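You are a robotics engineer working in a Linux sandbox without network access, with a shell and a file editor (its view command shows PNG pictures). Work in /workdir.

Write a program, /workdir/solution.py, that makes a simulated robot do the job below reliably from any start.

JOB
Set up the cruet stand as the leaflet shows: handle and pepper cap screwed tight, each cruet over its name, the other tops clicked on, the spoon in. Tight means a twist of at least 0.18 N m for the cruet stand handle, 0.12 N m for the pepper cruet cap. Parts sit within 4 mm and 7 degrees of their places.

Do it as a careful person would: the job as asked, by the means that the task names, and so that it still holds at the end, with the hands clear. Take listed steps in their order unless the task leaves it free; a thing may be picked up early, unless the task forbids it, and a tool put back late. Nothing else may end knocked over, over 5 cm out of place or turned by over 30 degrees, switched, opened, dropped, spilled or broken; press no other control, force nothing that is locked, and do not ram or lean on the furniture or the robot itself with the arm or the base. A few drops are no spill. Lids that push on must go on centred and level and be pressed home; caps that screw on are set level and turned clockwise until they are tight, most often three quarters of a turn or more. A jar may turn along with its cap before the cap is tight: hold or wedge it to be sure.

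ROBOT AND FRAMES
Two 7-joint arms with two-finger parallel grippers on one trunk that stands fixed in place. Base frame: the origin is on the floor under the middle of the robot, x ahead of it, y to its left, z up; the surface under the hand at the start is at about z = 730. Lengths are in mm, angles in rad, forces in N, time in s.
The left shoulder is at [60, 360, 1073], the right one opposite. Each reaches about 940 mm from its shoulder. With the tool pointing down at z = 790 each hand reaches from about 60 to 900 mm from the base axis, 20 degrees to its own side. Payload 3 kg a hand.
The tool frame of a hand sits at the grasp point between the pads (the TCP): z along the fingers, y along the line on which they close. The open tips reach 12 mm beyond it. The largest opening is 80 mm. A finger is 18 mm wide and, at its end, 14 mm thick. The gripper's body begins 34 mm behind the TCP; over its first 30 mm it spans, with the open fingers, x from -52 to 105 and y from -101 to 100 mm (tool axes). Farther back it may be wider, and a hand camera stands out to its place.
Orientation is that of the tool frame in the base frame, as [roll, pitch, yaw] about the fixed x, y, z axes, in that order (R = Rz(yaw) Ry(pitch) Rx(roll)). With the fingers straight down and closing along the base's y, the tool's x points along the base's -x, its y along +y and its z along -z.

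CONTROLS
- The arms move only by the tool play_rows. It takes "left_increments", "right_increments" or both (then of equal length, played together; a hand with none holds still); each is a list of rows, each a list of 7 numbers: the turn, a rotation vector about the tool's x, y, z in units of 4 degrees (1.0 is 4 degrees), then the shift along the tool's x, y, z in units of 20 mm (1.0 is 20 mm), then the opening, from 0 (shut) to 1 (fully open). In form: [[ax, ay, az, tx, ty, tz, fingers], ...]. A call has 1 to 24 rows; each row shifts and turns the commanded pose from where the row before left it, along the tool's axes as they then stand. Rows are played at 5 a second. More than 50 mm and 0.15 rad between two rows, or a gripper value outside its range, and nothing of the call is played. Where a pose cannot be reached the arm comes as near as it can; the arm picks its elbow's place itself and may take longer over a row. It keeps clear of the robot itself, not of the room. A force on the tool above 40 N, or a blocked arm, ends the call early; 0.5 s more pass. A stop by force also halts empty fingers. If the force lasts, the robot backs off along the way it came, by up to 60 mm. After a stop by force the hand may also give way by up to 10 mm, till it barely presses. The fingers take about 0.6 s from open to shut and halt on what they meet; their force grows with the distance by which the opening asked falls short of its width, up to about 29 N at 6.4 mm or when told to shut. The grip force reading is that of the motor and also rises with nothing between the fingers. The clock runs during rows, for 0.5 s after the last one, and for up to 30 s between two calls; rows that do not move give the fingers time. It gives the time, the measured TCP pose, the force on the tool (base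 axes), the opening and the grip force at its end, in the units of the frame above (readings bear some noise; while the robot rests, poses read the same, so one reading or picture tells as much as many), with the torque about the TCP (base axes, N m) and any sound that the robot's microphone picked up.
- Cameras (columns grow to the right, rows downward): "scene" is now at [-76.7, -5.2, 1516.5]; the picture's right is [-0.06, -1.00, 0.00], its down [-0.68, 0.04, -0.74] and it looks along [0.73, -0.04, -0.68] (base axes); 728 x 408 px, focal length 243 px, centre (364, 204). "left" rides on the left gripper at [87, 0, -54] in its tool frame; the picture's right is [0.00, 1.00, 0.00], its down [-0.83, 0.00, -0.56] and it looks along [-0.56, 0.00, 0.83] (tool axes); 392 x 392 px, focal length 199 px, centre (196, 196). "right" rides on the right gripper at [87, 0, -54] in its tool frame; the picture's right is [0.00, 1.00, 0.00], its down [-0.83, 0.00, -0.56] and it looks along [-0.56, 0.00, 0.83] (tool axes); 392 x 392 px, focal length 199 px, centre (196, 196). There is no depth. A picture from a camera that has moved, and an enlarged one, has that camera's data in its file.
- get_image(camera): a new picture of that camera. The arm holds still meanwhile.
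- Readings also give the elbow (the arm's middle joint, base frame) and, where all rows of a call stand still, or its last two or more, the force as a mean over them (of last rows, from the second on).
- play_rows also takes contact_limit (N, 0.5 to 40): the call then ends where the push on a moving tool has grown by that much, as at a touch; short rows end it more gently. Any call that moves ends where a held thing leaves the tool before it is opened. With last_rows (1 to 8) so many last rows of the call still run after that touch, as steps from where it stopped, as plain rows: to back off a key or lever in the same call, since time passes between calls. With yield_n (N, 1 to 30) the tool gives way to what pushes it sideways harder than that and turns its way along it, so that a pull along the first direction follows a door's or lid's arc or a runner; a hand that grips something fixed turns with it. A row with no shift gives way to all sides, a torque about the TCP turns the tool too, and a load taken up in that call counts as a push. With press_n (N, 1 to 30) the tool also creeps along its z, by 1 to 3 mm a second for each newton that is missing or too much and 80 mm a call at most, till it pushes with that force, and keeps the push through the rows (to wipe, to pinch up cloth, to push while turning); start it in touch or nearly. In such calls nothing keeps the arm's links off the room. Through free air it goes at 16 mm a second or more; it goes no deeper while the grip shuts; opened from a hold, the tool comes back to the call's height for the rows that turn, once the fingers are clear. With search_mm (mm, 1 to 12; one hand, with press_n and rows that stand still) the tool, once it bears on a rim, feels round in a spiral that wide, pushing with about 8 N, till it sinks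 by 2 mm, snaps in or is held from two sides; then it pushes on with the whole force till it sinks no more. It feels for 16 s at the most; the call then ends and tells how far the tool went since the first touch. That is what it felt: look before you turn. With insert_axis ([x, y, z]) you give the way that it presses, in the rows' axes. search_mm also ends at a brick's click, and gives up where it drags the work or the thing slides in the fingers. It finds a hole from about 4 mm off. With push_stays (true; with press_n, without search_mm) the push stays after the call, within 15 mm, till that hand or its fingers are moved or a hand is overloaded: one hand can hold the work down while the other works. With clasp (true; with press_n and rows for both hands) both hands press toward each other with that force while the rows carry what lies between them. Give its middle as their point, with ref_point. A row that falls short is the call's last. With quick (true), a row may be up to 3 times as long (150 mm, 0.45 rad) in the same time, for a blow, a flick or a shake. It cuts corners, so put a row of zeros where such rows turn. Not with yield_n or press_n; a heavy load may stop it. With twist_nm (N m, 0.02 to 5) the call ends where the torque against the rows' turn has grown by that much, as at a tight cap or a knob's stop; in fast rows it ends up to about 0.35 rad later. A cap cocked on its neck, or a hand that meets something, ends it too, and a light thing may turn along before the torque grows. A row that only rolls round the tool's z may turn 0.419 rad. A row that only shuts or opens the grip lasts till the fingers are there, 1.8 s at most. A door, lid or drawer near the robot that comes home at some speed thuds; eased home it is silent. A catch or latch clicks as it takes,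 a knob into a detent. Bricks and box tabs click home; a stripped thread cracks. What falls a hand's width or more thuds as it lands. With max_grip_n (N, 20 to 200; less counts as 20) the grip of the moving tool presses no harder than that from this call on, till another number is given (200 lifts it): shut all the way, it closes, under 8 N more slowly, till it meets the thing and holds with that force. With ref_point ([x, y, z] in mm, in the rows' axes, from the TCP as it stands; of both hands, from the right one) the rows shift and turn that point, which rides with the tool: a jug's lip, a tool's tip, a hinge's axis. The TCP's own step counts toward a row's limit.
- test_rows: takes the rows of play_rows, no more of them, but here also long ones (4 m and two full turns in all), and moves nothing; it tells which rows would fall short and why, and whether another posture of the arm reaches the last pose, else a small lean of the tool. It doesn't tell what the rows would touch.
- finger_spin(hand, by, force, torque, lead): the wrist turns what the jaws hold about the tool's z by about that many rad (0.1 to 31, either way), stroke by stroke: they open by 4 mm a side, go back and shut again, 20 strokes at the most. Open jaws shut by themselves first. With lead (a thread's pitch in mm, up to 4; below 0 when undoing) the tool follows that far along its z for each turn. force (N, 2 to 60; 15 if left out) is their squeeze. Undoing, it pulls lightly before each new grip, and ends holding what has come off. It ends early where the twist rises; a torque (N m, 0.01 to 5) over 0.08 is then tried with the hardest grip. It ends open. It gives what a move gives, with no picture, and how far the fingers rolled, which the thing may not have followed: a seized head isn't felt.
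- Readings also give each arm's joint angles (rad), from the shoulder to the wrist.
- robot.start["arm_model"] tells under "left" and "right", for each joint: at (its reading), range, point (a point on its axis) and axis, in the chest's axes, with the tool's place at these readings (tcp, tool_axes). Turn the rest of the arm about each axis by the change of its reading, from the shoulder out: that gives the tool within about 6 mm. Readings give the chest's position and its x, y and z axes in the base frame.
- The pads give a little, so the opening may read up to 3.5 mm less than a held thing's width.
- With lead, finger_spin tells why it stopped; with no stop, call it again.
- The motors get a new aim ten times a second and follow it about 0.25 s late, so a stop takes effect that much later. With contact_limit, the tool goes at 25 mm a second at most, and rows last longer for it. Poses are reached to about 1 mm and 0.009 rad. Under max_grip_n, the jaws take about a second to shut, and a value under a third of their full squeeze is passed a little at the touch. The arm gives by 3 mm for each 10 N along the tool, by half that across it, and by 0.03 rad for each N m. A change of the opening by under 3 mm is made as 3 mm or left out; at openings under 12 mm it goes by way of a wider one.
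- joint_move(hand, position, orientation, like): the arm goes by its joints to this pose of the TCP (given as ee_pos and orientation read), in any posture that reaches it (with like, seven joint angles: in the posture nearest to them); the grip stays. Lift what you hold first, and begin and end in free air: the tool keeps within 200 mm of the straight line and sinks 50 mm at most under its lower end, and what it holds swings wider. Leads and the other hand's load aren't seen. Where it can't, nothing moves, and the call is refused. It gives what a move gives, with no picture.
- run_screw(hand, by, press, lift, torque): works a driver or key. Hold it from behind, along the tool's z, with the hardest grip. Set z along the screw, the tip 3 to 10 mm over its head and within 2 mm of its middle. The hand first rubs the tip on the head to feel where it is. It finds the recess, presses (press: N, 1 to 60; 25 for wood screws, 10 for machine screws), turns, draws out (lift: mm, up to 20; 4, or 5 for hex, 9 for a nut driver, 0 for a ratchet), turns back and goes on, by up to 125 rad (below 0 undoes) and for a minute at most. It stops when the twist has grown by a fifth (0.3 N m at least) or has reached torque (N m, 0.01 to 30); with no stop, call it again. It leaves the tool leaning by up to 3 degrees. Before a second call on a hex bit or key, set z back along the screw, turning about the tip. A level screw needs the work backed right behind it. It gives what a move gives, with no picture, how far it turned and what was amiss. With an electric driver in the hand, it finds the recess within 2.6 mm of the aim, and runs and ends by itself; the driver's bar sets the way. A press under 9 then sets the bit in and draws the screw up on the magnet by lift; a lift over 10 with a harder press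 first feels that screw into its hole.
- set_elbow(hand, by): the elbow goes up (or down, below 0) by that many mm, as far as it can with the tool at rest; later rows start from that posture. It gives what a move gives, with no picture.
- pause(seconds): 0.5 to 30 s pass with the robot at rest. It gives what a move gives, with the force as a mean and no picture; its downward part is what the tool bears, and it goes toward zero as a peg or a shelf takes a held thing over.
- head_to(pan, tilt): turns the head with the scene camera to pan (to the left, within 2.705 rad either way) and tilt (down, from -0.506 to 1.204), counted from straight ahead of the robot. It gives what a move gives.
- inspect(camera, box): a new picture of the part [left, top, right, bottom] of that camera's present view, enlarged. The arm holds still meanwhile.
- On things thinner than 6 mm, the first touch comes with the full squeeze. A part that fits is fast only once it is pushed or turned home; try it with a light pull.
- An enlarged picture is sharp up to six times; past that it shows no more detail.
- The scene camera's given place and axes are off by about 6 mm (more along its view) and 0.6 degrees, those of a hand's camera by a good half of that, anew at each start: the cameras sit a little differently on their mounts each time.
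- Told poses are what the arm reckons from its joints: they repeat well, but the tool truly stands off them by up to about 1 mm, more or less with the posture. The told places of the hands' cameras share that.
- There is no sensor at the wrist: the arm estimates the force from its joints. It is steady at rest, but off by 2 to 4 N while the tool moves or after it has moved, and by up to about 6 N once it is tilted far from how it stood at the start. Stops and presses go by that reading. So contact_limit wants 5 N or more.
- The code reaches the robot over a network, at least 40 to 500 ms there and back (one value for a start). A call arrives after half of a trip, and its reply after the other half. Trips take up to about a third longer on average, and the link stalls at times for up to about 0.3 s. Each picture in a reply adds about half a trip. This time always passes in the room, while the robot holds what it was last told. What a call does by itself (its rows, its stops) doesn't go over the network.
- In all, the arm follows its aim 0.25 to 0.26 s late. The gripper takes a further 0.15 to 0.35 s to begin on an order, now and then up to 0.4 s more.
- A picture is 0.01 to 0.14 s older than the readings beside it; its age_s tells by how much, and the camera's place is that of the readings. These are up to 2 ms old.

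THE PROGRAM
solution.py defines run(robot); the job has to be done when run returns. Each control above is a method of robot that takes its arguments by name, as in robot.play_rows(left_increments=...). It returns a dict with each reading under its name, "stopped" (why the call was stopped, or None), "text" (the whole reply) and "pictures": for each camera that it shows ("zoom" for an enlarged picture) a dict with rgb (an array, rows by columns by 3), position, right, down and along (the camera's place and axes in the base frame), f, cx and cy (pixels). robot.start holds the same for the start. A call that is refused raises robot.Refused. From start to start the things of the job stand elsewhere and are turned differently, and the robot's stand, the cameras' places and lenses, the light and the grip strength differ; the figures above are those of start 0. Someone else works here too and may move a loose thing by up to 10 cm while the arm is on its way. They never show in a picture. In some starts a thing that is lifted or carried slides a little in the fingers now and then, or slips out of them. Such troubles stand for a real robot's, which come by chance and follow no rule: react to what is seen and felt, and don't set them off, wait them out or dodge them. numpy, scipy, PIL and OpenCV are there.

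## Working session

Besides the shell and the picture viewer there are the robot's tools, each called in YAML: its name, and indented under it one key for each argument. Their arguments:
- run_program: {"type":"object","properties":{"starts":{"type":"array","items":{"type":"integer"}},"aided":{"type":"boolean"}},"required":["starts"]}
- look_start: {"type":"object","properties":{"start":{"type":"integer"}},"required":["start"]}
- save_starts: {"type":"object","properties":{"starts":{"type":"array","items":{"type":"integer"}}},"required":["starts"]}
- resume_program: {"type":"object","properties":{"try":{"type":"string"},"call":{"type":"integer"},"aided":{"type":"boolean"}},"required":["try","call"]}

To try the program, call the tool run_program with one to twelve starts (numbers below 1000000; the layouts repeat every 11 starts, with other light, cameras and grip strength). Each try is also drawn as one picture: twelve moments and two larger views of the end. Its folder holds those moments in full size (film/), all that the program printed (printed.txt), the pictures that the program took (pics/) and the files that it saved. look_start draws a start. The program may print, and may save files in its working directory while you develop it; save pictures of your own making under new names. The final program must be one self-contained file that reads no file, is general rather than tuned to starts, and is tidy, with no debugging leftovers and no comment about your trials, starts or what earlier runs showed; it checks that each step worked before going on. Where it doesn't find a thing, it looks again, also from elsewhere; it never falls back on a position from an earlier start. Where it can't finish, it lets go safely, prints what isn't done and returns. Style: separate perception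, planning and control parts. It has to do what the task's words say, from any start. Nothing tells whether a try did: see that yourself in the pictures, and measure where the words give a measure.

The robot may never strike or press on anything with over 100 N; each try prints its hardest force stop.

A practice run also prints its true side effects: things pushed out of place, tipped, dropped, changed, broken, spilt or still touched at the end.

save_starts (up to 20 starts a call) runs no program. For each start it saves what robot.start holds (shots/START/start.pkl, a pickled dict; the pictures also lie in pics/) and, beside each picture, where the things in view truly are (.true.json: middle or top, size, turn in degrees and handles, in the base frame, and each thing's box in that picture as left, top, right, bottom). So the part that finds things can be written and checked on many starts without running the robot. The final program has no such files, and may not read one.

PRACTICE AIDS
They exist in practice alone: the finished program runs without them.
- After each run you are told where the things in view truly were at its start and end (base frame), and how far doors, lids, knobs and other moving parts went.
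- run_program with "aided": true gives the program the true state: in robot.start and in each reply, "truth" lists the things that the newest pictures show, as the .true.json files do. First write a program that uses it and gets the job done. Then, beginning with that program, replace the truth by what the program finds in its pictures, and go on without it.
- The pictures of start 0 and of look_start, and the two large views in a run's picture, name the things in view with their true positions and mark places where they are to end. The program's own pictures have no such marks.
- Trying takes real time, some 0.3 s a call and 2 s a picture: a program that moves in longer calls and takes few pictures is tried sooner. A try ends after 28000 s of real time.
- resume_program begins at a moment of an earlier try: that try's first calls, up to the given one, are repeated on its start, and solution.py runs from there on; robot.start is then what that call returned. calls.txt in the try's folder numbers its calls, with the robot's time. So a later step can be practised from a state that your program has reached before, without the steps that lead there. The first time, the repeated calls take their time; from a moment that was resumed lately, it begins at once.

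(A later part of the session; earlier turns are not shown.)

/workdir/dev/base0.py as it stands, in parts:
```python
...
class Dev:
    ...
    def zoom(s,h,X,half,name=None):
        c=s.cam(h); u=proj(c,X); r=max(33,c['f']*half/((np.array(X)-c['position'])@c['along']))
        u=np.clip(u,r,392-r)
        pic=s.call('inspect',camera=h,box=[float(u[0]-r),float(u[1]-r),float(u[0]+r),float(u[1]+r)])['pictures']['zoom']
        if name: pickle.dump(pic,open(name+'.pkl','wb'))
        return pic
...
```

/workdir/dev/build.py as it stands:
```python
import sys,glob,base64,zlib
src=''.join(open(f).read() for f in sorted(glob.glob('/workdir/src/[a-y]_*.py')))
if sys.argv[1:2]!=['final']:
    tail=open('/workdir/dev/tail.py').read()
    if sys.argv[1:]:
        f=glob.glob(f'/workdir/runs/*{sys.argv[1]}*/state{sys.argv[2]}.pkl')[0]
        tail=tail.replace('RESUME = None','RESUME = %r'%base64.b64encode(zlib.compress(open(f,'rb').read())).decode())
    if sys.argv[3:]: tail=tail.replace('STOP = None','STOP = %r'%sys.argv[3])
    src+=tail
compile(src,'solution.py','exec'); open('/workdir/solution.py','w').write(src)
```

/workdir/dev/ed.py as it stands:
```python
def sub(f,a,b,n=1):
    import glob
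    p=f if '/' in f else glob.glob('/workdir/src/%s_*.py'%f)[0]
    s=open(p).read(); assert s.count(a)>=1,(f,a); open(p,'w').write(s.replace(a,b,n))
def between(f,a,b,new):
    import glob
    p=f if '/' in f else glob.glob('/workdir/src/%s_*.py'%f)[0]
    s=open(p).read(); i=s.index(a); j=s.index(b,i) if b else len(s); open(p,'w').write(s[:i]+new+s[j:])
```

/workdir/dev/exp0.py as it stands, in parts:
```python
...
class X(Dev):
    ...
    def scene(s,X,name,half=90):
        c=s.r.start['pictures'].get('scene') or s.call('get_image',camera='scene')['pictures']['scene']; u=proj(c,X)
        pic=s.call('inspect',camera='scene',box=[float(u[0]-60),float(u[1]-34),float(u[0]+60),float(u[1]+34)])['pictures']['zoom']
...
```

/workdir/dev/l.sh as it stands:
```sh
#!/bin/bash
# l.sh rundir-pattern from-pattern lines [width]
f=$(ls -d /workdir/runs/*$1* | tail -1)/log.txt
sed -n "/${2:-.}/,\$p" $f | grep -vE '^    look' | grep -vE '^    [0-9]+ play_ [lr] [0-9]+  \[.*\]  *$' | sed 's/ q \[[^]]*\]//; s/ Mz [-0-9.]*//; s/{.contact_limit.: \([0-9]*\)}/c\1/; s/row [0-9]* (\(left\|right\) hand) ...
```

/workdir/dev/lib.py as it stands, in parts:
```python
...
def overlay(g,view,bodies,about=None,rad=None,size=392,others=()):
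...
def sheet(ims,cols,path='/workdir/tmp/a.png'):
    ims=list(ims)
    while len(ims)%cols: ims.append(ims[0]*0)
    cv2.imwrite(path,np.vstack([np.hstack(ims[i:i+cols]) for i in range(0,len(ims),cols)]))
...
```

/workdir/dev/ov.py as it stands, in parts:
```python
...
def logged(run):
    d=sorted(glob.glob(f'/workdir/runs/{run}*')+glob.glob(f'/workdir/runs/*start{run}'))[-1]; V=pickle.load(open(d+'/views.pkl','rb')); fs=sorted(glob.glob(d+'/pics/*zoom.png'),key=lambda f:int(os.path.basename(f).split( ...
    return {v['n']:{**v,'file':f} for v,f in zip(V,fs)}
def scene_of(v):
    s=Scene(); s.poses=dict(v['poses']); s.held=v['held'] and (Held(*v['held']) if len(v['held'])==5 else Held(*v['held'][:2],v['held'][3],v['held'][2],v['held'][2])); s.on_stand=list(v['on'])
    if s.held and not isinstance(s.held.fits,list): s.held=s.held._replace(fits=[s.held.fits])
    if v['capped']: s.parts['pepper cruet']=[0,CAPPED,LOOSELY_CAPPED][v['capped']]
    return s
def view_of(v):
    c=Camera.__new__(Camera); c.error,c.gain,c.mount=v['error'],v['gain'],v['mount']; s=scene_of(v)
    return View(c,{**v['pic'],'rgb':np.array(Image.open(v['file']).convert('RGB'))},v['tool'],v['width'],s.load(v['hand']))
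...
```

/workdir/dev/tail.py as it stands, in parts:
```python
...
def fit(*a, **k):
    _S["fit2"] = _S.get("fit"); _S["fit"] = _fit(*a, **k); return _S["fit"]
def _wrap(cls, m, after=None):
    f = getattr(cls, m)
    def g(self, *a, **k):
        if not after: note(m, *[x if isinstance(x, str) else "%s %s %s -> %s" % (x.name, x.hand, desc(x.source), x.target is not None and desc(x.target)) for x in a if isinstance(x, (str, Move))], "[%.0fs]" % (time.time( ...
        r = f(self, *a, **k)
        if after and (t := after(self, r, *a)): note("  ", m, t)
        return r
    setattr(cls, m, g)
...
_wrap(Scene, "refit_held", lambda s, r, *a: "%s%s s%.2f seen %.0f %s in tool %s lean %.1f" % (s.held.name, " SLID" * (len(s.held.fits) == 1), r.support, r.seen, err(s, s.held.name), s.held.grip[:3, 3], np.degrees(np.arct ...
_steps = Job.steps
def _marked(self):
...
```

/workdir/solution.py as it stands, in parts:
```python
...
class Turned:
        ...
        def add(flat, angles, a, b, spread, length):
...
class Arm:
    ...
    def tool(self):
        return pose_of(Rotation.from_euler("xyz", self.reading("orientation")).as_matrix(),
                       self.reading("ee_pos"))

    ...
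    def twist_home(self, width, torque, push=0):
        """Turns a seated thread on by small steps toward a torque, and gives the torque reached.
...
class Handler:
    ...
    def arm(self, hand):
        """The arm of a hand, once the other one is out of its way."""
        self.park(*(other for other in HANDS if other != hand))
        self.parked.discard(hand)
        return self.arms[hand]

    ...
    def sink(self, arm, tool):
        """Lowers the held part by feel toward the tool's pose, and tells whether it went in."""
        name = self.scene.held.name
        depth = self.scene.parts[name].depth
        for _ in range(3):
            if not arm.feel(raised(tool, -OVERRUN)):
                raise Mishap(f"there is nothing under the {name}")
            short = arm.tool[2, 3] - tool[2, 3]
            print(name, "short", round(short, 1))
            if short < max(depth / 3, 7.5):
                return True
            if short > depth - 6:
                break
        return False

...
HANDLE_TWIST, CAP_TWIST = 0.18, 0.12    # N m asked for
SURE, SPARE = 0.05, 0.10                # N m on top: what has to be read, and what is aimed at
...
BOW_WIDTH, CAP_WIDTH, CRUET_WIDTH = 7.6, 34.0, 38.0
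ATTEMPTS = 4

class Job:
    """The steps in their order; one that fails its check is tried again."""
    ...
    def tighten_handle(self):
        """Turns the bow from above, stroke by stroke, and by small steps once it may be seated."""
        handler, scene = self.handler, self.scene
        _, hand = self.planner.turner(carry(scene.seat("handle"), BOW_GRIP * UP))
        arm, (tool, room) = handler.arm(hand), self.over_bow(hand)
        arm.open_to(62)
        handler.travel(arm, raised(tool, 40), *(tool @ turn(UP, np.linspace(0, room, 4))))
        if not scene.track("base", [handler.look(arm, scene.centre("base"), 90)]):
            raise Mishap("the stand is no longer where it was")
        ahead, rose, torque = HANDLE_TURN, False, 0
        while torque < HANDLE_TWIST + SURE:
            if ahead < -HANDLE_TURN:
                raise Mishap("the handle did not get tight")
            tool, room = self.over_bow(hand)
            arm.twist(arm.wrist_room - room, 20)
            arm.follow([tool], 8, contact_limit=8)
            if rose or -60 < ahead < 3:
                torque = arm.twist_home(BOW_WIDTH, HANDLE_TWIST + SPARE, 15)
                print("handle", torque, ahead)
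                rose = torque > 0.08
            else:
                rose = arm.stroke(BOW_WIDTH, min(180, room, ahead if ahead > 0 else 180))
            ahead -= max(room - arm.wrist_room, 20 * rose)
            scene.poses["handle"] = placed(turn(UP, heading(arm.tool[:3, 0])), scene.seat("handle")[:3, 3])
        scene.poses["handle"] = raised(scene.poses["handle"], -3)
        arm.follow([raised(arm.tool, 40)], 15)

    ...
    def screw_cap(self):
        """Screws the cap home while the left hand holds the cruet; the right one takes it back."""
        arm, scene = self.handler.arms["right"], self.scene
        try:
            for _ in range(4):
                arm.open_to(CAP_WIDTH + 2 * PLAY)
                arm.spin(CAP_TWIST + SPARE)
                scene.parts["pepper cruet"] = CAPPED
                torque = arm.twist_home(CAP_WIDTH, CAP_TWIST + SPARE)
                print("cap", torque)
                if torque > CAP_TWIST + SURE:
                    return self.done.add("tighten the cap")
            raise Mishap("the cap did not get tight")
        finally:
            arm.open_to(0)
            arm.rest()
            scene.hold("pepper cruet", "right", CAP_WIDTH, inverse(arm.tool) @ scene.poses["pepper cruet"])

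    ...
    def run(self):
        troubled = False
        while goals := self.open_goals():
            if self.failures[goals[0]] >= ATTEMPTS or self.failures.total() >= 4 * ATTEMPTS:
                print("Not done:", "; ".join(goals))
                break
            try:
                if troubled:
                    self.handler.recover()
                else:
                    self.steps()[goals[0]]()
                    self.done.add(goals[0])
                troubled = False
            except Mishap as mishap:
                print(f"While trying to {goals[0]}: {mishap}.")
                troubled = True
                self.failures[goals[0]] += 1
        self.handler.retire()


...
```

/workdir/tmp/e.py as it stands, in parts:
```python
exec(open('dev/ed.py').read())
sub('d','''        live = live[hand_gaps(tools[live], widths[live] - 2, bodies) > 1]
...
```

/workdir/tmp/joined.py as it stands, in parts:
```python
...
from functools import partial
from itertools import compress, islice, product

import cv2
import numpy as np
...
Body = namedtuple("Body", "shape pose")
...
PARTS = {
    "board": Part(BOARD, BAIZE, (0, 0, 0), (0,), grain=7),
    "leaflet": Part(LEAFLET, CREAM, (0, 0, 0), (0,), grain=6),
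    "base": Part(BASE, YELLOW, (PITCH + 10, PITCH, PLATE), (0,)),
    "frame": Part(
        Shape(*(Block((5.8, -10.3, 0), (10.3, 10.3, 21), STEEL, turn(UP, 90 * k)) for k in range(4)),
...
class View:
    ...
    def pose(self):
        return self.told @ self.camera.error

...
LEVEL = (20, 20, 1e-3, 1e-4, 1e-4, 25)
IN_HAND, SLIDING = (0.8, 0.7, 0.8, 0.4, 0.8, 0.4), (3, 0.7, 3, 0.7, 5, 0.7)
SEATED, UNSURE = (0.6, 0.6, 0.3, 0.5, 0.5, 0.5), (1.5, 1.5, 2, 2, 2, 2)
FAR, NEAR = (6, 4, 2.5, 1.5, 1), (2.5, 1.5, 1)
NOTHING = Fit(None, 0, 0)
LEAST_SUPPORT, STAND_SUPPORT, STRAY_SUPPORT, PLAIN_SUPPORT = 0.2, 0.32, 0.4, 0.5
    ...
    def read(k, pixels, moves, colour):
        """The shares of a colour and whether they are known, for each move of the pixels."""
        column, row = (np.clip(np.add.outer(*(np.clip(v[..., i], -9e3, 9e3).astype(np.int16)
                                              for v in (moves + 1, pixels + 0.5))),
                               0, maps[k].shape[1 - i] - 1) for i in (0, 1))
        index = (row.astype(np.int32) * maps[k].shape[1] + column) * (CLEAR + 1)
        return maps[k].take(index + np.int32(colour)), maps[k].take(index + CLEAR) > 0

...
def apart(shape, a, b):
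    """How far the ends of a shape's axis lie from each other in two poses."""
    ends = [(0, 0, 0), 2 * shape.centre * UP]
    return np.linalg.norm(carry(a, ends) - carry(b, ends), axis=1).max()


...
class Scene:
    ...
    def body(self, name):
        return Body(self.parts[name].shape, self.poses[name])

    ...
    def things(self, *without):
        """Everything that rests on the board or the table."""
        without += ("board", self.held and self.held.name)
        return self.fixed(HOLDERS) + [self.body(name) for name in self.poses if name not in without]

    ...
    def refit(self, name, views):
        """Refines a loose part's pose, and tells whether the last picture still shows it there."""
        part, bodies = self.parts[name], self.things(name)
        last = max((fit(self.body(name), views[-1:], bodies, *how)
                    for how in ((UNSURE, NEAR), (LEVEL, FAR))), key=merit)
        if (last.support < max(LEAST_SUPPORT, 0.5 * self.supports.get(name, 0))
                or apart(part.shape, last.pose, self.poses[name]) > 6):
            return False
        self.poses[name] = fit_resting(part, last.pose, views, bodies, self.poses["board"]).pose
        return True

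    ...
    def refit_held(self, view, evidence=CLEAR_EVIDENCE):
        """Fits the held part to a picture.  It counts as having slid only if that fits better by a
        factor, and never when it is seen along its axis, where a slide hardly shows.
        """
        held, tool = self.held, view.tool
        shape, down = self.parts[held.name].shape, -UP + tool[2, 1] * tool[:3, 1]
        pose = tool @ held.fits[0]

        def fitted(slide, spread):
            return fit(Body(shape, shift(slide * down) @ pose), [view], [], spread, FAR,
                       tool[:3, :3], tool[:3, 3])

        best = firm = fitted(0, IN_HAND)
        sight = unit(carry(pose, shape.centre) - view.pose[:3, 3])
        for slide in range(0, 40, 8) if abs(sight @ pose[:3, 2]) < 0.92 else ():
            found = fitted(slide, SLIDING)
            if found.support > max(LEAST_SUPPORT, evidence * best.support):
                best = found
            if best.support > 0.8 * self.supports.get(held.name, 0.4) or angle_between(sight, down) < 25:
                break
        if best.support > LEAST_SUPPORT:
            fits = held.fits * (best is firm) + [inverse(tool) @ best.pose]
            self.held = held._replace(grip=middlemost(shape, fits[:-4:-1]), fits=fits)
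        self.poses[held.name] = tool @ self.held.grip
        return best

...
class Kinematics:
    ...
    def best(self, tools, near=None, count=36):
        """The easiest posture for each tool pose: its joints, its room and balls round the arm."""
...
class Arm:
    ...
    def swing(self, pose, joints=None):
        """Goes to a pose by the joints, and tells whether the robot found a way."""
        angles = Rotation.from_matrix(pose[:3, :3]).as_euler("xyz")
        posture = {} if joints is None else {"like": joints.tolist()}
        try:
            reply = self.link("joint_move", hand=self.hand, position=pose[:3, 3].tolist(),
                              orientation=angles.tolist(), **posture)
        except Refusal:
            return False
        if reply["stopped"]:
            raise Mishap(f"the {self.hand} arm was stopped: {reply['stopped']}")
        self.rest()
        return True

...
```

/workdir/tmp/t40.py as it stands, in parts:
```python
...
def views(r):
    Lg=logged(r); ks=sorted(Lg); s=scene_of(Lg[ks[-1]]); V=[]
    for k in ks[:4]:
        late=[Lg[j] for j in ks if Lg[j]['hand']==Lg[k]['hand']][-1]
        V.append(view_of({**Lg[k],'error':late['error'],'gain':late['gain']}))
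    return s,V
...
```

```bash
cd /workdir && python -c "import scipy,inspect; from scipy.spatial.transform import Rotation as R; print(scipy.__version__, 'suppress_warnings' in R.as_euler.__doc__)"; dev/l.sh 039_start126 "===== mount the handle" 70 170 | grep -v "play_ [lr] [0-9]* c8" | sed -n '1,/study handle.*\]$/p;' | head -3;  dev/l.sh 039_start126 "===== mount the handle" 75 170 | grep -v "play_ [lr] [0-9]* c8" | head -48
```

```text
1.16.1 False
===== mount the handle () call 284 [514s]
study handle [514s]
===== mount the handle () call 284 [514s]
study handle [514s]
   find handle True s0.74 err [-0.2  1.   0.8] t92/92 y7/7@0
reach_for handle left [637.9 -15.1 759. ] az97 l32 r180 -> [679.8  73.6 824.7] az38 l60 r0 [535s]
   refit handle True s0.71 err [-0.1  0.8  0.8] t92/92 y7/7@0
   refit handle True s0.68 err [-0.1  0.6  0.8] t92/92 y7/7@0
   refit_held handle s0.39 seen 132 err [0.4 1.1 0.7] t92/92 y7/7@0 in tool [ 9.7  0.3 14.5] lean -60.0
insert handle left [637.9 -15.1 759. ] az97 l32 r180 -> [679.8  73.6 824.7] az38 l60 r0 [554s]
   refit_held handle SLID s0.29 seen 143 err [  1.9   1.1 -20.4] t1/0 y127/135@0 in tool [26.8 -0.6 26. ] lean -61.1
   track base True 1 views s0.41/0.41 seen 810/810 err [ 0.2 -0.4 -0.4] t0/0 y3/-87@0
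   refit_held handle s0.26 seen 140 err [  2.1   0.5 -20.5] t0/1 y128/135@0 in tool [27.1 -0.7 26.3] lean -61.2
   track base True 2 views s0.38/0.38 seen 1588/777 err [ 0.6 -0.5 -0.4] t0/0 y3/-87@0
   refit_held handle s0.28 seen 149 err [  2.5   0.7 -20.7] t0/1 y128/135@0 in tool [27.1 -0.7 26.3] lean -61.2
   track base True 3 views s0.37/0.36 seen 2391/816 err [ 0.8 -0.3 -0.5] t0/0 y3/-87@0
    330 play_ l 20 c6 [678.7  72.4 826.4] az38 l61 r0 F [ 0.6 -1.  -2.4] w 17.3  
!!!!! MISHAP there is nothing under the handle
recover [580s]
    332 play_ l 18 c10 [677.9  71.4 826.3] az38 l61 r0 F [-0.7 -1.4 -7. ] w 17.3 touch 
find_stand [582s]
   find_stand True err [0.1 0.8 0. ] t0/0 y3/-87@0
   notice_strays ['base', 'frame']
   refit_held handle s0.30 seen 245 err [21.1  0.7 -0.6] t93/93 y-90/-90@0 in tool [27.1 -0.7 26.3] lean -61.2
put_down handle left [ 596.7  156.1 1006.5] az0 l32 r180 -> [618.5 399.7 763.5] az90 l31 r180 [612s]
   refit_held handle s0.27 seen 238 err [-0.3 21.1 -0.3] t91/92 y-0/0@0 in tool [26.6 -0.1 25.8] lean -61.0
    351 play_ l 22 c6 [618.4 400.5 759.6] az90 l31 r180 F [-1.4  0.6 -2.9] w 17.3 touch 
let_go [620s]
===== mount the handle () call 353 [622s]
study handle [622s]
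   find handle True s0.75 err [ 0.1  1.3 -0.2] t92/92 y0/0@0
reach_for handle left [619.  372.6 759.1] az90 l22 r0 -> [677.   73.3 854. ] az38 l70 r180 [640s]
   refit handle True s0.70 err [ 0.4  1.3 -0.2] t92/92 y0/0@0
   refit handle True s0.66 err [ 0.5  1.2 -0.2] t92/92 y0/0@0
   refit_held handle s0.48 seen 260 err [0.6 1.4 0.8] t92/93 y1/0@0 in tool [-38.5  -0.4  22.9] lean 69.9
insert handle left [619.  372.6 759.1] az90 l22 r0 -> [677.   73.3 854. ] az38 l70 r180 [660s]
   refit_held handle s0.56 seen 161 err [-0.5  0.4 -1.6] t0/1 y127/134@0 in tool [-38.3  -0.   23.4] lean 70.0
   track base True 1 views s0.55/0.59 seen 219/207 err [ 1.1 -0.6 -0. ] t0/0 y1/-87@0
   refit_held handle s0.52 seen 225 err [ 0.1  1.  -1.4] t1/1 y126/132@0 in tool [-38.1  -0.1  23.8] lean 70.6
   track base True 2 views s0.55/0.61 seen 569/335 err [ 0.6 -0.1 -0. ] t0/0 y2/-87@0
   refit_held handle s0.51 seen 238 err [-0.2  0.8 -1.1] t0/0 y127/133@0 in tool [-38.1  -0.1  23.8] lean 70.6
   track base True 3 views s0.56/0.61 seen 965/403 err [0.7 0.  0.1] t0/0 y2/-87@0
    401 play_ l 20 c6 [677.1  72.7 853.7] az37 l71 r180 F [-1.4 -1.  -6.6] w 9.6 touch 
let_go [680s]
check_seat handle [681s]
   track base True 2 views s0.55/0.59 seen 1665/639 err [0.  0.3 0.4] t0/0 y3/-87@0
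   is_seated handle True s0.48 seen 696 off [ 0.8  0.4 -0.1] 1.2 err [ 0.   0.3 -1. ] t0/0 y128/134@0
===== tighten the handle () call 408 [684s]
   track base True 1 views s0.53/0.53 seen 1616/1612 err [ 0.2  0.4 -0.1] t0/0 y3/-87@0
    418 play_ l 4 {'press_n': 10} [684.5  78.  918.4] az-53 l0 r0 F [-3.1  3.9 10.4] w 7.4  
```

```bash
cd /workdir && grep -B9 -A7 '!!!!!' runs/039_start130/log.txt | grep -v '^    look' | sed 's/ Mz [-0-9.]*//' | cut -c1-190
```

```text
   find handle True s0.74 err [ 0.5 -0.9  1.3] t92/92 y173/173@0
reach_for handle right [ 638.8 -422.6  759.6] az83 l8 r180 -> [645.1  16.5 762.6] az-90 l8 r180 [455s]
    201 play_ r 3  [ 550.5 -487.3  977. ] az-0 l32 r180 F [ 0.8  1.1 -0.7] w 19.8 q [ 2.7 -0.5  0.  -3.1]  
    202 play_ r 7  [ 549.7 -488.6 1100.4] az-0 l32 r180 F [-0.8  0.4 -1.3] w 19.8 q [ 2.5 -0.6  0.5 -3. ]  
    203 joint r 0  [ 569.9 -429.3 1100.2] az82 l8 r180 F [ 0.5 -0.2 -0.3] w 19.8 q [2.1 0.1 1.1 1.5]  
    206 play_ r 11  [ 637.7 -428.5  894.3] az83 l8 r180 F [-0.2  0.5  0.3] w 19.8 q [2.1 0.2 0.7 1.4]  
    207 play_ r 1  [ 638.5 -430.1  894.2] az82 l8 r180 F [-0.5  1.1  0.8] w 19.8 q [2.1 0.2 0.7 1.4]  
   refit handle False s0.59 err [ 0.5 -0.9  1.3] t92/92 y173/173@0
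!!!!! MISHAP the handle is no longer where it was
recover [465s]
    211 play_ r 23 {'contact_limit': 10} [ 636.7 -437.2 1003.8] az82 l8 r180 F [ 0.8  0.4 -1.7] w 19.8 q [2.  0.2 1.  1.4]  
find_stand [467s]
    212 play_ r 7  [ 570.2 -437.3 1100.5] az83 l8 r180 F [ 0.7  1.9 -0.9] w 19.8 q [2.1 0.1 1.1 1.4]  
    213 joint r 0  [ 570.3 -165.8 1100.3] az0 l32 r180 F [0.9 1.3 0.6] w 19.8 q [ 2.4 -0.5  0.5 -2.4]  
    216 play_ r 8  [ 657.1 -166.1 1007.1] az-0 l32 r180 F [-0.3  0.7 -1.1] w 19.8 q [ 2.2 -0.6  0.3 -2.3]  
--
    474 play_ r 3  [ 500.  -450.2 1150.2] az0 l20 r180 F [0.2 0.7 0. ] w 36.9 q [ 2.5 -0.2  0.8 -3.2]  
    475 joint r 0  [ 570.1   30.1 1099.7] az-15 l60 r180 F [-0.2  0.5 -0.1] w 36.9 q [ 2.1 -0.8  0.5 -1.5]  
    478 play_ r 14  [808.6  45.9 923.6] az-16 l60 r180 F [-1.6  0.5 -0.4] w 36.9 q [ 1.2 -0.5  0.4 -1.6]  
    479 play_ r 1  [807.9  46.5 924.6] az-15 l60 r180 F [-1.2  0.5 -1.2] w 36.9 q [ 1.3 -0.5  0.4 -1.6]  
   refit pepper cruet True s0.44 err [ 1.5 -0.1  0.6] t0/0 y-0/-5@0
    482 play_ r 4  [807.9  47.2 839.2] az-15 l60 r180 F [-0.7  1.3 -0.8] w 36.9 q [ 1.2 -0.5  0.4 -1.5]  
   refit pepper cruet False s0.09 err [ 31.5 -66.1   0.6] t0/0 y-0/-1@0
!!!!! MISHAP the pepper cruet is no longer where it was
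recover [900s]
    486 play_ r 22 {'contact_limit': 10} [765.5  58.5 923.7] az-15 l60 r180 F [ 0.  -0.5 -1.8] w 36.9 q [ 1.4 -0.5  0.4 -1.5]  
find_stand [902s]
    488 play_ r 9  [ 657.2   -6.9 1007.8] az-0 l32 r180 F [1.  2.1 0.4] w 36.9 q [ 2.  -0.4  0.4 -2.2]  
    492 play_ r 9  [ 657.3 -165.5 1008.2] az0 l32 r180 F [ 0.1  3.2 -0.6] w 36.9 q [ 2.2 -0.4  0.2 -2.5]  
--
    1021 joint r 0  [ 570.  -247.1 1099.8] az156 l33 r180 F [ 1.8 -0.2 -1.8] w 48.3 q [1.7 0.3 1.8 0.5]  
    1024 play_ r 13  [ 713.5 -247.9  892.9] az156 l34 r180 F [-0.4  0.6 -0.6] w 48.3 q [1.1 0.4 1.7 0.5]  
    1025 play_ r 1  [ 714.4 -247.4  893.9] az156 l34 r180 F [ 0.2 -0.4 -0.8] w 48.3 q [1.1 0.4 1.7 0.5]  
   refit mustard lid True s0.61 err [0.7 0.4 1.5] t3/0 y-117/-89@0
    1028 play_ r 4  [ 715.  -247.7  808.1] az157 l34 r180 F [0.1 2.  0.6] w 48.3 q [1.  0.4 1.6 0.4]  
   refit mustard lid True s0.66 err [0.5 0.6 1.1] t2/0 y-117/-89@0
    1031 play_ r 11 {'contact_limit': 8} [ 715.1 -250.5  796.7] az154 l44 r180 F [ 1.8 -0.1 -0.9] w 48.3 q [0.4 0.4 2.  0.5]  {'right hand out of reach, approached as far as the arm can': 'r
!!!!! MISHAP the right hand fell short: out of reach
recover [1847s]
    1033 play_ r 3  [ 715.  -250.7  797. ] az154 l44 r180 F [ 1.5 -0.2 -1.2] w 48.3 q [0.5 0.4 1.9 0.5]  
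    1034 play_ r 22 {'contact_limit': 10} [ 715.3 -251.8  800.2] az154 l44 r180 F [ 1.  -0.3 -0.9] w 48.3 q [0.5 0.4 1.9 0.5]  {'right hand out of reach, approached as far as the arm can': '
find_stand [1849s]
    1035 play_ r 16  [ 569.7 -252.2 1099.8] az154 l44 r180 F [ 0.1  1.1 -0.7] w 48.3 q [1.6 0.4 1.9 0.5]  
    1036 joint r 0  [ 570.4 -166.5 1099.9] az-1 l32 r180 F [-0.5 -0.8  1.1] w 48.3 q [ 2.4 -0.5  0.5 -2.4]  
    1039 play_ r 7  [ 656.1 -166.6 1010.8] az0 l32 r180 F [0.2 1.4 0.1] w 48.3 q [ 2.2 -0.6  0.3 -2.3]  
```

```bash
cd /workdir && export OMP_NUM_THREADS=1 OPENBLAS_NUM_THREADS=1 && grep -A8 "^reach_for handle" runs/039_start130/log.txt | grep look | head -1; dev/l.sh 039_start134 "===== mount the frame" 90 170 | grep -v "play_ [lr] [0-9]* c8" | sed -n '1,/tighten the/p' | grep -v "^    [0-9]* play_ r [0-9]* c6"; cat > tmp/t50.py <<'E'
exec(open('dev/bench.py').read())
Lg=logged('039_start130'); v=Lg[209]; s=scene_of(v); w=view_of(v); ims=[]
for how in ((UNSURE,NEAR),(LEVEL,FAR)):
    f=fit(s.body('handle'),[w],s.things('handle'),*how); print(f.support,f.seen,apart(PARTS['handle'].shape,f.pose,s.poses['handle']),s.supports)
    ims.append(overlay(g,w,[Body(PARTS['handle'].shape,f.pose)],size=600))
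sheet(ims,2)
E
python tmp/t50.py
```

```text
    look 209 pic 48
===== mount the frame () call 153 [333s]
study frame [333s]
   find frame True s0.71 err [-1.1  0.9  0.2] t0/0 y37/-143@0
reach_for frame right [ 781.2 -239.1  765.1] az-53 l10 r180 -> [724.   92.7 808.5] az0 l10 r180 [364s]
   refit frame True s0.69 err [-0.7  0.5  0.2] t0/0 y37/-143@0
   refit frame True s0.68 err [-0.6  0.3  0.2] t0/0 y37/-143@0
    175 play_ r 4  [ 781.6 -240.1  795.8] az-53 l10 r180 F [ 1.   0.2 -0.3] w 0.0 the held thing left the tool 
!!!!! MISHAP the right hand lost what it held
recover [395s]
    179 play_ r 23 c10 [ 776.4 -234.3  904.5] az-53 l10 r180 F [ 0.3  0.8 -0.5] w 30.9  
find_stand [398s]
   find_stand True err [ 0.1  2.  -0.3] t0/0 y0/-90@0
   notice_strays ['base']
===== mount the frame () call 190 [408s]
study frame [408s]
   find frame True s0.71 err [-0.4  0.4  0.2] t0/0 y39/-142@0
reach_for frame right [ 779.8 -240.6  765.1] az-51 l10 r180 -> [723.9  93.  810.1] az0 l10 r180 [423s]
   refit frame True s0.69 err [-0.1 -0.1  0.2] t0/0 y38/-142@0
   refit frame True s0.68 err [-0.1 -0.3  0.2] t0/0 y38/-142@0
   refit_held frame s0.69 seen 936 err [ 0.6 -0.8  0.7] t0/0 y38/-142@0 in tool [-1.6  0.5 23.1] lean 10.2
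insert frame right [ 779.8 -240.6  765.1] az-51 l10 r180 -> [723.9  93.  810.1] az0 l10 r180 [445s]
   refit_held frame s0.62 seen 580 err [0.9 0.5 0.5] t0/1 y90/-90@0 in tool [-2.1  0.1 23.1] lean 10.2
   track base True 1 views s0.57/0.59 seen 784/811 err [ 0.2  0.7 -1.4] t0/0 y-0/-90@0
   refit_held frame s0.65 seen 860 err [ 0.9 -0.3  0.6] t0/1 y90/-90@0 in tool [-1.8  0.3 23. ] lean 10.0
   track base True 2 views s0.58/0.59 seen 1484/699 err [ 0.1  0.5 -1.8] t0/0 y-0/-90@0
   refit_held frame s0.65 seen 907 err [0.9 0.4 0.3] t0/1 y90/-90@0 in tool [-1.8  0.3 23. ] lean 10.0
   track base True 3 views s0.58/0.59 seen 2135/662 err [ 0.1  0.5 -2. ] t0/0 y-0/-90@0
let_go [460s]
check_seat frame [461s]
   track base True 2 views s0.56/0.59 seen 1479/804 err [-0.2  0.6 -1.4] t0/0 y-0/-90@0
   is_seated frame True s0.48 seen 2674 off [1.1 0.3 2.3] 2.6 err [-1.2 -0.4 -0.9] t0/0 y-0/-90@0
===== mount the handle () call 239 [464s]
study handle [464s]
   find handle True s0.70 err [-1.7  1.1  0.4] t92/92 y95/95@0
reach_for handle right [ 628.3 -180.2  759.9] az5 l8 r180 -> [794.2 -90.1 762.9] az-90 l8 r180 [482s]
   refit handle True s0.66 err [-1.2  0.8  0.4] t92/92 y96/95@0
   refit handle True s0.63 err [-1.   0.8  0.4] t92/92 y96/95@0
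   refit_held handle s0.61 seen 454 err [-0.8  0.4 -1.7] t93/92 y96/96@0 in tool [-10.5   0.1   7.6] lean 101.2
put_down handle right [ 629.3 -180.6  790.6] az6 l8 r180 -> [794.3 -89.1 763.6] az-91 l9 r180 [502s]
   refit_held handle s0.63 seen 458 err [ 0.   1.  -1.7] t92/91 y0/0@0 in tool [-10.5   0.1   7.6] lean 101.2
let_go [513s]
study handle [514s]
   find handle True s0.71 err [-0.9  1.9 -0.6] t92/92 y-2/-1@0
reach_for handle right [ 796.5 -125.4  758.7] az88 l32 r180 -> [717.5  86.5 854.1] az35 l60 r0 [525s]
   refit handle True s0.70 err [-0.9  1.9 -0.6] t92/92 y-2/-1@0
   refit handle True s0.68 err [-0.8  1.9 -0.6] t92/92 y-2/-1@0
   refit_held handle s0.54 seen 148 err [-0.1  2.   0.5] t92/92 y-2/-2@0 in tool [35.1  0.  30.7] lean -59.7
insert handle right [ 796.5 -125.4  758.7] az88 l32 r180 -> [717.5  86.5 854.1] az35 l60 r0 [545s]
   refit_held handle SLID s0.25 seen 108 err [-1.9  0.1 -0.8] t1/4 y125/118@0 in tool [37.7 -0.4 34.1] lean -59.4
   track base True 1 views s0.61/0.61 seen 631/632 err [-1.8  1.3 -0.8] t0/0 y-1/-90@0
   refit_held handle s0.24 seen 108 err [-1.5  0.  -1.1] t0/5 y124/117@0 in tool [37.8 -0.4 34.2] lean -59.5
   track base True 2 views s0.50/0.43 seen 1450/821 err [-1.5  1.4 -1.1] t0/0 y-1/-90@0
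   refit_held handle s0.25 seen 108 err [-1.7  0.  -0.8] t0/4 y124/117@0 in tool [37.8 -0.4 34.2] lean -59.5
   track base True 3 views s0.44/0.33 seen 2236/799 err [-1.3  1.4 -1.2] t0/0 y-0/-90@0
insert handle right [ 796.5 -125.4  758.7] az88 l32 r180 -> [717.5  86.5 854.1] az35 l60 r0 [584s]
   refit_held handle s0.28 seen 108 err [-0.8 -0.1 -1.1] t0/3 y125/117@0 in tool [37.8 -0.4 34.2] lean -59.5
   track base True 1 views s0.61/0.61 seen 635/638 err [-1.7  1.3 -0.8] t0/0 y-0/-90@0
   refit_held handle s0.26 seen 108 err [-0.8 -0.3 -1. ] t0/4 y125/117@0 in tool [37.6 -0.6 34.1] lean -59.4
   track base True 2 views s0.51/0.44 seen 1440/810 err [-1.4  1.3 -0.9] t0/0 y-0/-90@0
   refit_held handle s0.25 seen 108 err [-0.9 -0.6 -1.5] t0/3 y124/117@0 in tool [37.6 -0.7 34.2] lean -59.4
   track base True 3 views s0.45/0.34 seen 2236/795 err [-1.1  1.4 -1.1] t0/0 y-0/-90@0
let_go [600s]
check_seat handle [601s]
   track base True 2 views s0.51/0.62 seen 550/362 err [-0.9  2.  -0.9] t0/0 y-0/-90@0
   is_seated handle True s0.34 seen 933 off [-0.3 -2.4  0.1] 2.4 err [-0.9  2.  -2.3] t0/0 y125/117@0
===== tighten the handle () call 357 [605s]
0.6680085185334428 538.2943828728935 6.011708039308334 {}
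0.589426852621026 535.6480293201907 0.9160308522874914 {}
```

View /workdir/tmp/a.png

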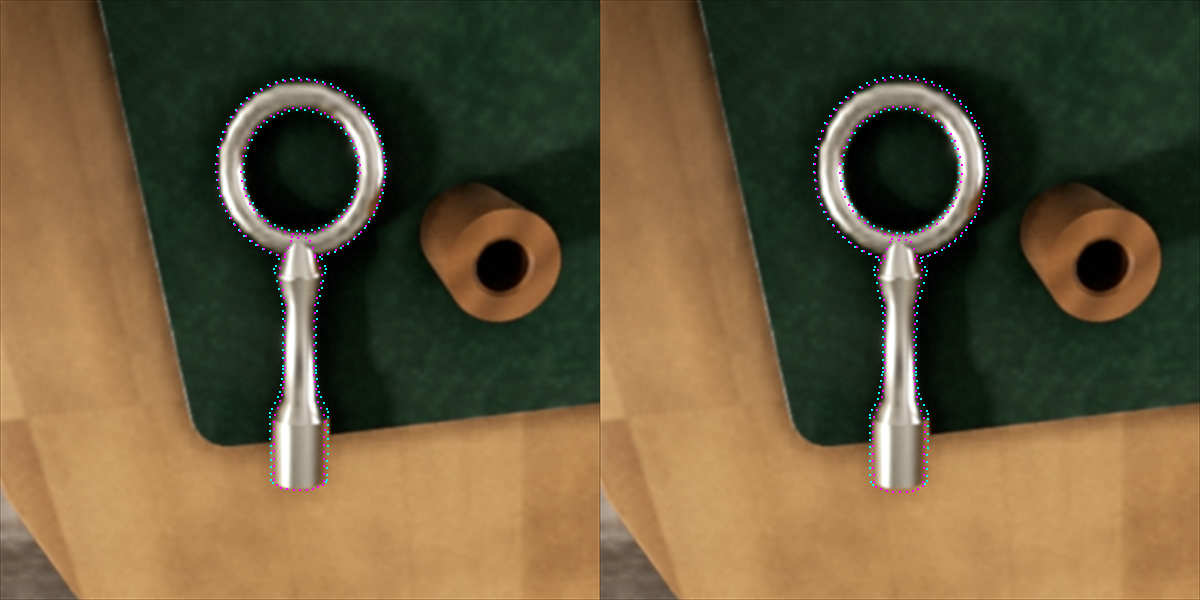

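```bash
cd /workdir && export OMP_NUM_THREADS=1 OPENBLAS_NUM_THREADS=1 && python - <<'E'
exec(open('dev/ed.py').read())
sub('c','''        last = max((fit(self.body(name), views[-1:], bodies, *how)
                    for how in ((UNSURE, NEAR), (LEVEL, FAR))), key=merit)
        if (last.support < max(LEAST_SUPPORT, 0.5 * self.supports.get(name, 0))
                or apart(part.shape, last.pose, self.poses[name]) > 6):
            return False
''','''        fits = (fit(self.body(name), views[-1:], bodies, *how) for how in ((UNSURE, NEAR), (LEVEL, FAR)))
        last = max((one for one in fits if apart(part.shape, one.pose, self.poses[name]) < 6),
                   key=merit, default=NOTHING)
        if last.support < max(LEAST_SUPPORT, 0.5 * self.supports.get(name, 0)):
            return False
''')
E
sed -n '/^insert handle/,+12p' runs/039_start126/log.txt | grep look | head -3; sed -n '/^insert handle/,+12p' runs/039_start134/log.txt | grep look | head -3; cat > tmp/t51.py <<'E'
exec(open('dev/bench.py').read())
ims=[]
for r in ('039_start126','039_start134','038_start123'):
    L=open(f'runs/{r}/log.txt').read().split('insert handle')[1]; k=int(re.findall(r'look (\d+)',L)[0])
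    Lg=logged(r); v=Lg[k]; s=scene_of(v); w=view_of(v); sh=PARTS['handle'].shape; T=w.tool
    f=fit(Body(sh,T@s.held.fits[0]),[w],[],IN_HAND,FAR,T[:3,:3],T[:3,3]); b=s.refit_held(w); print(f.support,f.seen,b.support,b.seen)
    w.riders=w.riders[:3]
    ims+=[overlay(g,w,[Body(sh,p)],size=500) for p in (f.pose,b.pose)]
sheet(ims,2)
E
python tmp/t51.py
```

```text
    look 322 pic 66
    look 325 pic 67
    look 328 pic 68
    look 308 pic 64
    look 311 pic 65
    look 314 pic 66
0.1917084642556869 59.11239682187946 0.29481678196445044 143.46438829020892
0.13222435227931612 102.36847978107075 0.24735449053006595 107.99816686207558
0.2525014753975856 104.41183430292209 0.2525014753975856 104.41183430292209
```

View /workdir/tmp/a.png

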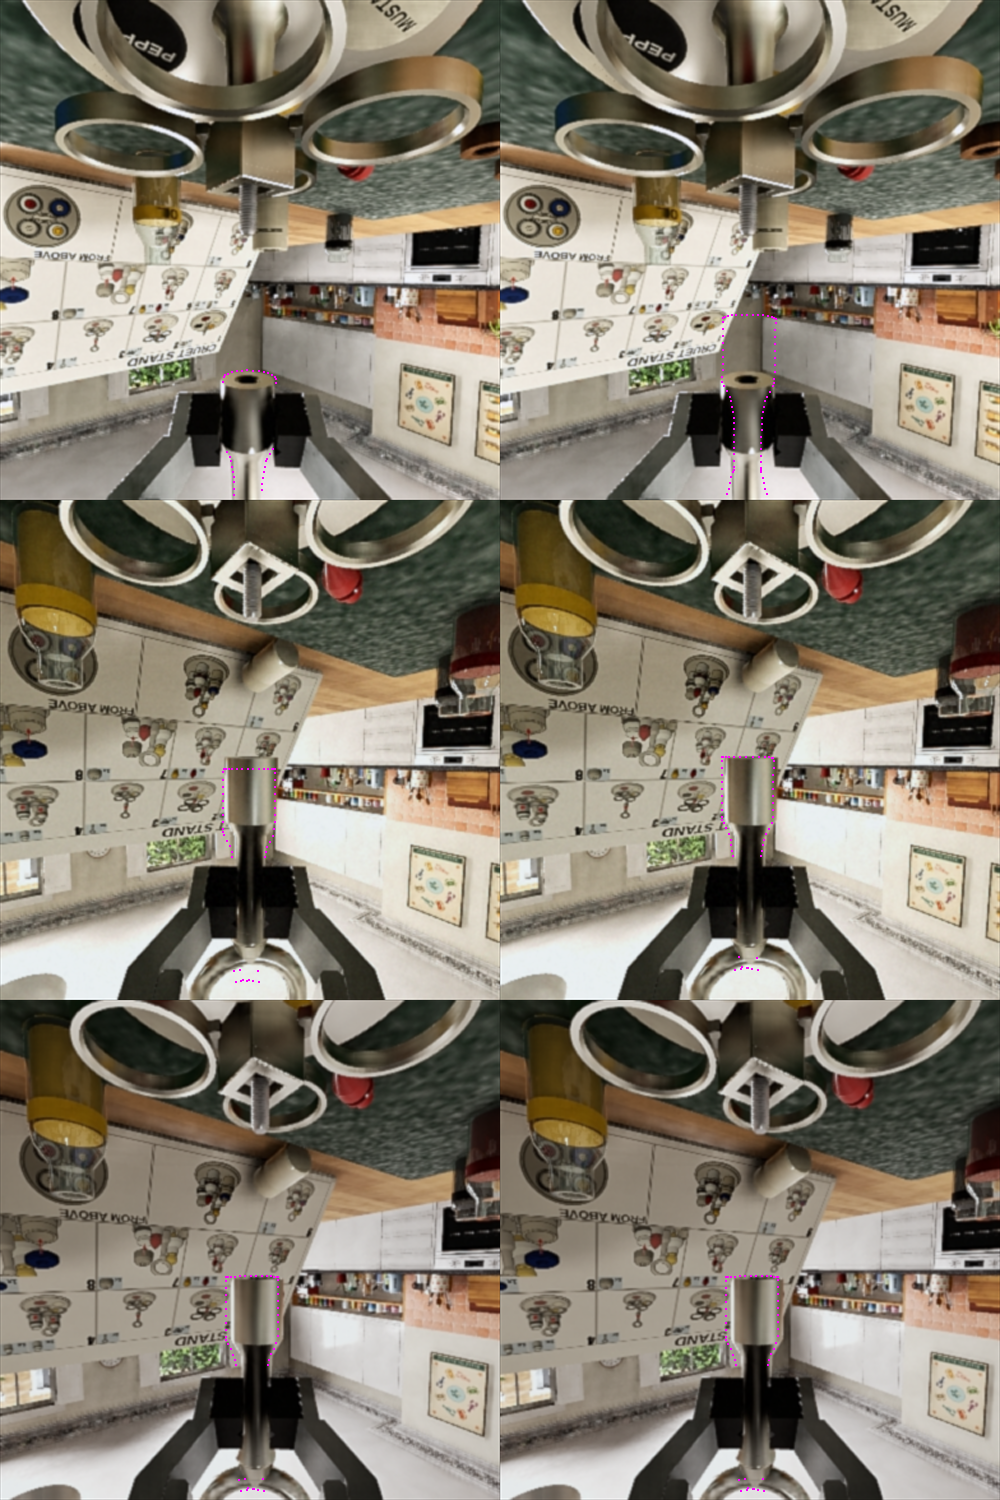

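```bash
cd /workdir && export OMP_NUM_THREADS=1 OPENBLAS_NUM_THREADS=1 && python - <<'E'
exec(open('dev/ed.py').read())
sub('c','if found.support > max(LEAST_SUPPORT, evidence * best.support):','if found.support > max(LEAST_SUPPORT, evidence * (1 + slide / 50) * best.support):')
sub('e','''        angles = Rotation.from_matrix(pose[:3, :3]).as_euler("xyz")
''','''        with catch_warnings(action="ignore"):   # at gimbal lock, any of the equal angles will do
            angles = Rotation.from_matrix(pose[:3, :3]).as_euler("xyz")
''')
sub('a','from itertools import compress, islice, product\n','from itertools import compress, islice, product\nfrom warnings import catch_warnings\n')
E
python tmp/t51.py; ls runs/002_start1/pics runs/003_start0/pics | head -40; ls tmp/*.png data 2>/dev/null | head -30
```

```text
0.1917084642556869 59.11239682187946 0.1917084642556869 59.11239682187946
0.13222435227931612 102.36847978107075 0.24735449053006595 107.99816686207558
0.2525014753975856 104.41183430292209 0.2525014753975856 104.41183430292209
runs/002_start1/pics:
000_left.json
000_left.png
000_right.json
000_right.png
000_scene.json
000_scene.png

runs/003_start0/pics:
000_left.json
000_left.png
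000_right.json
000_right.png
000_scene.json
000_scene.png
001_zoom.json
001_zoom.png
002_zoom.json
002_zoom.png
003_zoom.json
003_zoom.png
004_zoom.json
004_zoom.png
005_zoom.json
005_zoom.png
tmp/a.png
tmp/b.png

data:
0.pkl
1.pkl
10.pkl
2.pkl
3.pkl
4.pkl
5.pkl
6.pkl
7.pkl
8.pkl
9.pkl
```

```bash
cd /workdir && python - <<'E'
import glob,cv2,numpy as np
fs=sorted(glob.glob('runs/003_start0/pics/*zoom.png')); print(len(fs))
ims=[cv2.resize(cv2.imread(f),(330,330)) for f in fs[:16]]
while len(ims)%4: ims.append(ims[0]*0)
cv2.imwrite('tmp/a.png',np.vstack([np.hstack(ims[i:i+4]) for i in range(0,len(ims),4)]))
print([cv2.imread(f).shape for f in fs[:16]])
E
```

```text
5
[(408, 728, 3), (408, 728, 3), (392, 392, 3), (392, 392, 3), (392, 392, 3)]
```

View /workdir/tmp/a.png

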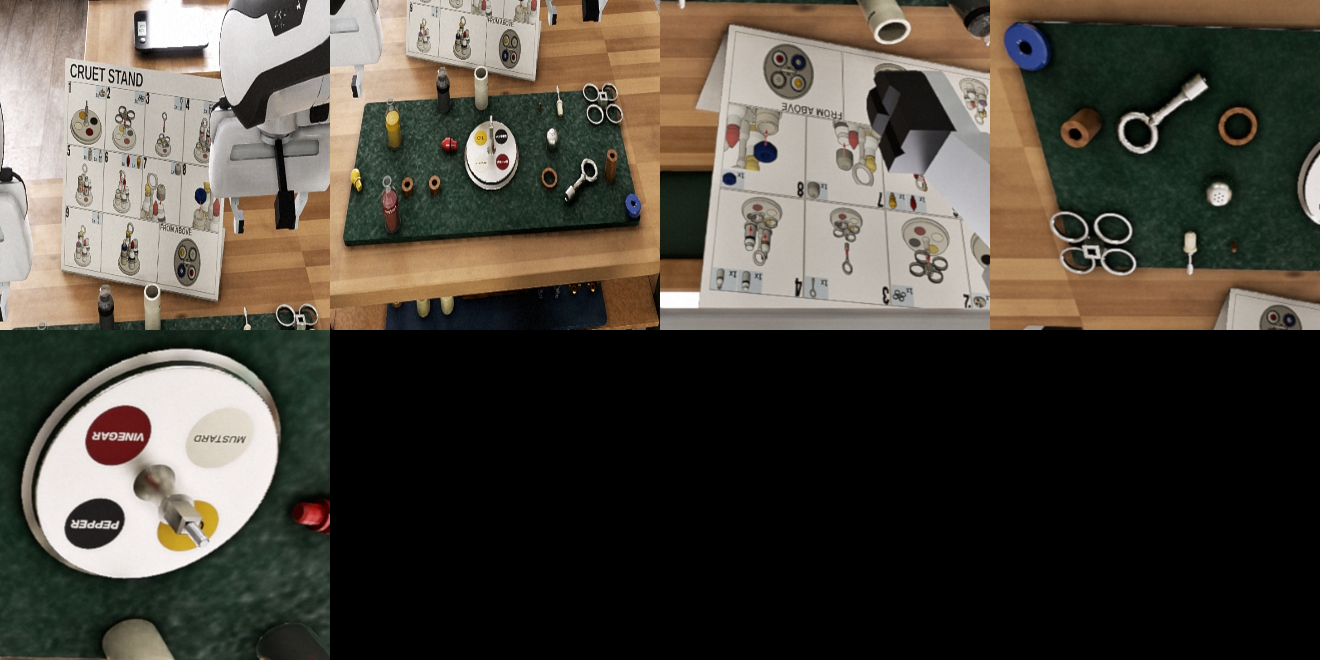

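```bash
cd /workdir && python - <<'E'
exec(open('dev/ed.py').read())
sub('f','''            print(name, "short", round(short, 1))
''','')
sub('g','''                print("handle", torque, ahead)
''','')
sub('g','''                torque = arm.twist_home(CAP_WIDTH, CAP_TWIST + SPARE)
                print("cap", torque)
                if torque > CAP_TWIST + SURE:
''','''                if arm.twist_home(CAP_WIDTH, CAP_TWIST + SPARE) > CAP_TWIST + SURE:
''')
sub('g','ATTEMPTS = 4','ATTEMPTS, PATIENCE = 6, 20              # mishaps that may happen in one step, and in all')
sub('g','self.failures.total() >= 4 * ATTEMPTS','self.failures.total() >= PATIENCE')
sub('dev/tail.py','_steps = Job.steps','''_wrap(Arm, "twist_home", lambda s, r, *a: "%.2f" % r)
_wrap(Handler, "sink", lambda s, r, arm, tool: "%s %s short %.1f" % (s.scene.held.name, r, arm.tool[2, 3] - tool[2, 3]))
_steps = Job.steps''')
E
python dev/build.py final && python - <<'E'
import re,ast,collections
s=open('/workdir/solution.py').read(); t=ast.parse(s)
words=collections.Counter(re.findall(r'[A-Za-z_]\w*',s))
names=set()
for n in ast.walk(t):
    if isinstance(n,(ast.FunctionDef,ast.ClassDef)): names.add(n.name)
    if isinstance(n,ast.Name) and isinstance(n.ctx,ast.Store): names.add(n.id)
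    if isinstance(n,ast.alias): names.add(n.asname or n.name)
    if isinstance(n,ast.Attribute) and isinstance(n.ctx,ast.Store): names.add(n.attr)
print('once:',[n for n in names if words[n]==1])
for f in ast.walk(t):
    if isinstance(f,ast.FunctionDef):
        used={n.id for n in ast.walk(f) if isinstance(n,ast.Name) and isinstance(n.ctx,ast.Load)}
        st={n.id for n in ast.walk(f) if isinstance(n,ast.Name) and isinstance(n.ctx,ast.Store)}|{a.arg for a in f.args.args}
        if st-used-{'_','self'}: print(f.name,st-used-{'_','self'})
L=s.split('\n'); print(len(L),[(i+1,len(l)) for i,l in enumerate(L) if len(l)>105]); print(sum(len(l)>100 for l in L))
print([l for l in L if 'print(' in l])
E
```

```text
once: ['aligning', '__call__']
2341 [(509, 108), (617, 106), (741, 106), (908, 106), (1003, 106), (1444, 108), (1476, 107), (1963, 107), (2073, 106), (2229, 107), (2278, 107)]
58
['                print("Not done:", "; ".join(goals))', '                print(f"While trying to {goals[0]}: {mishap}.")']
```

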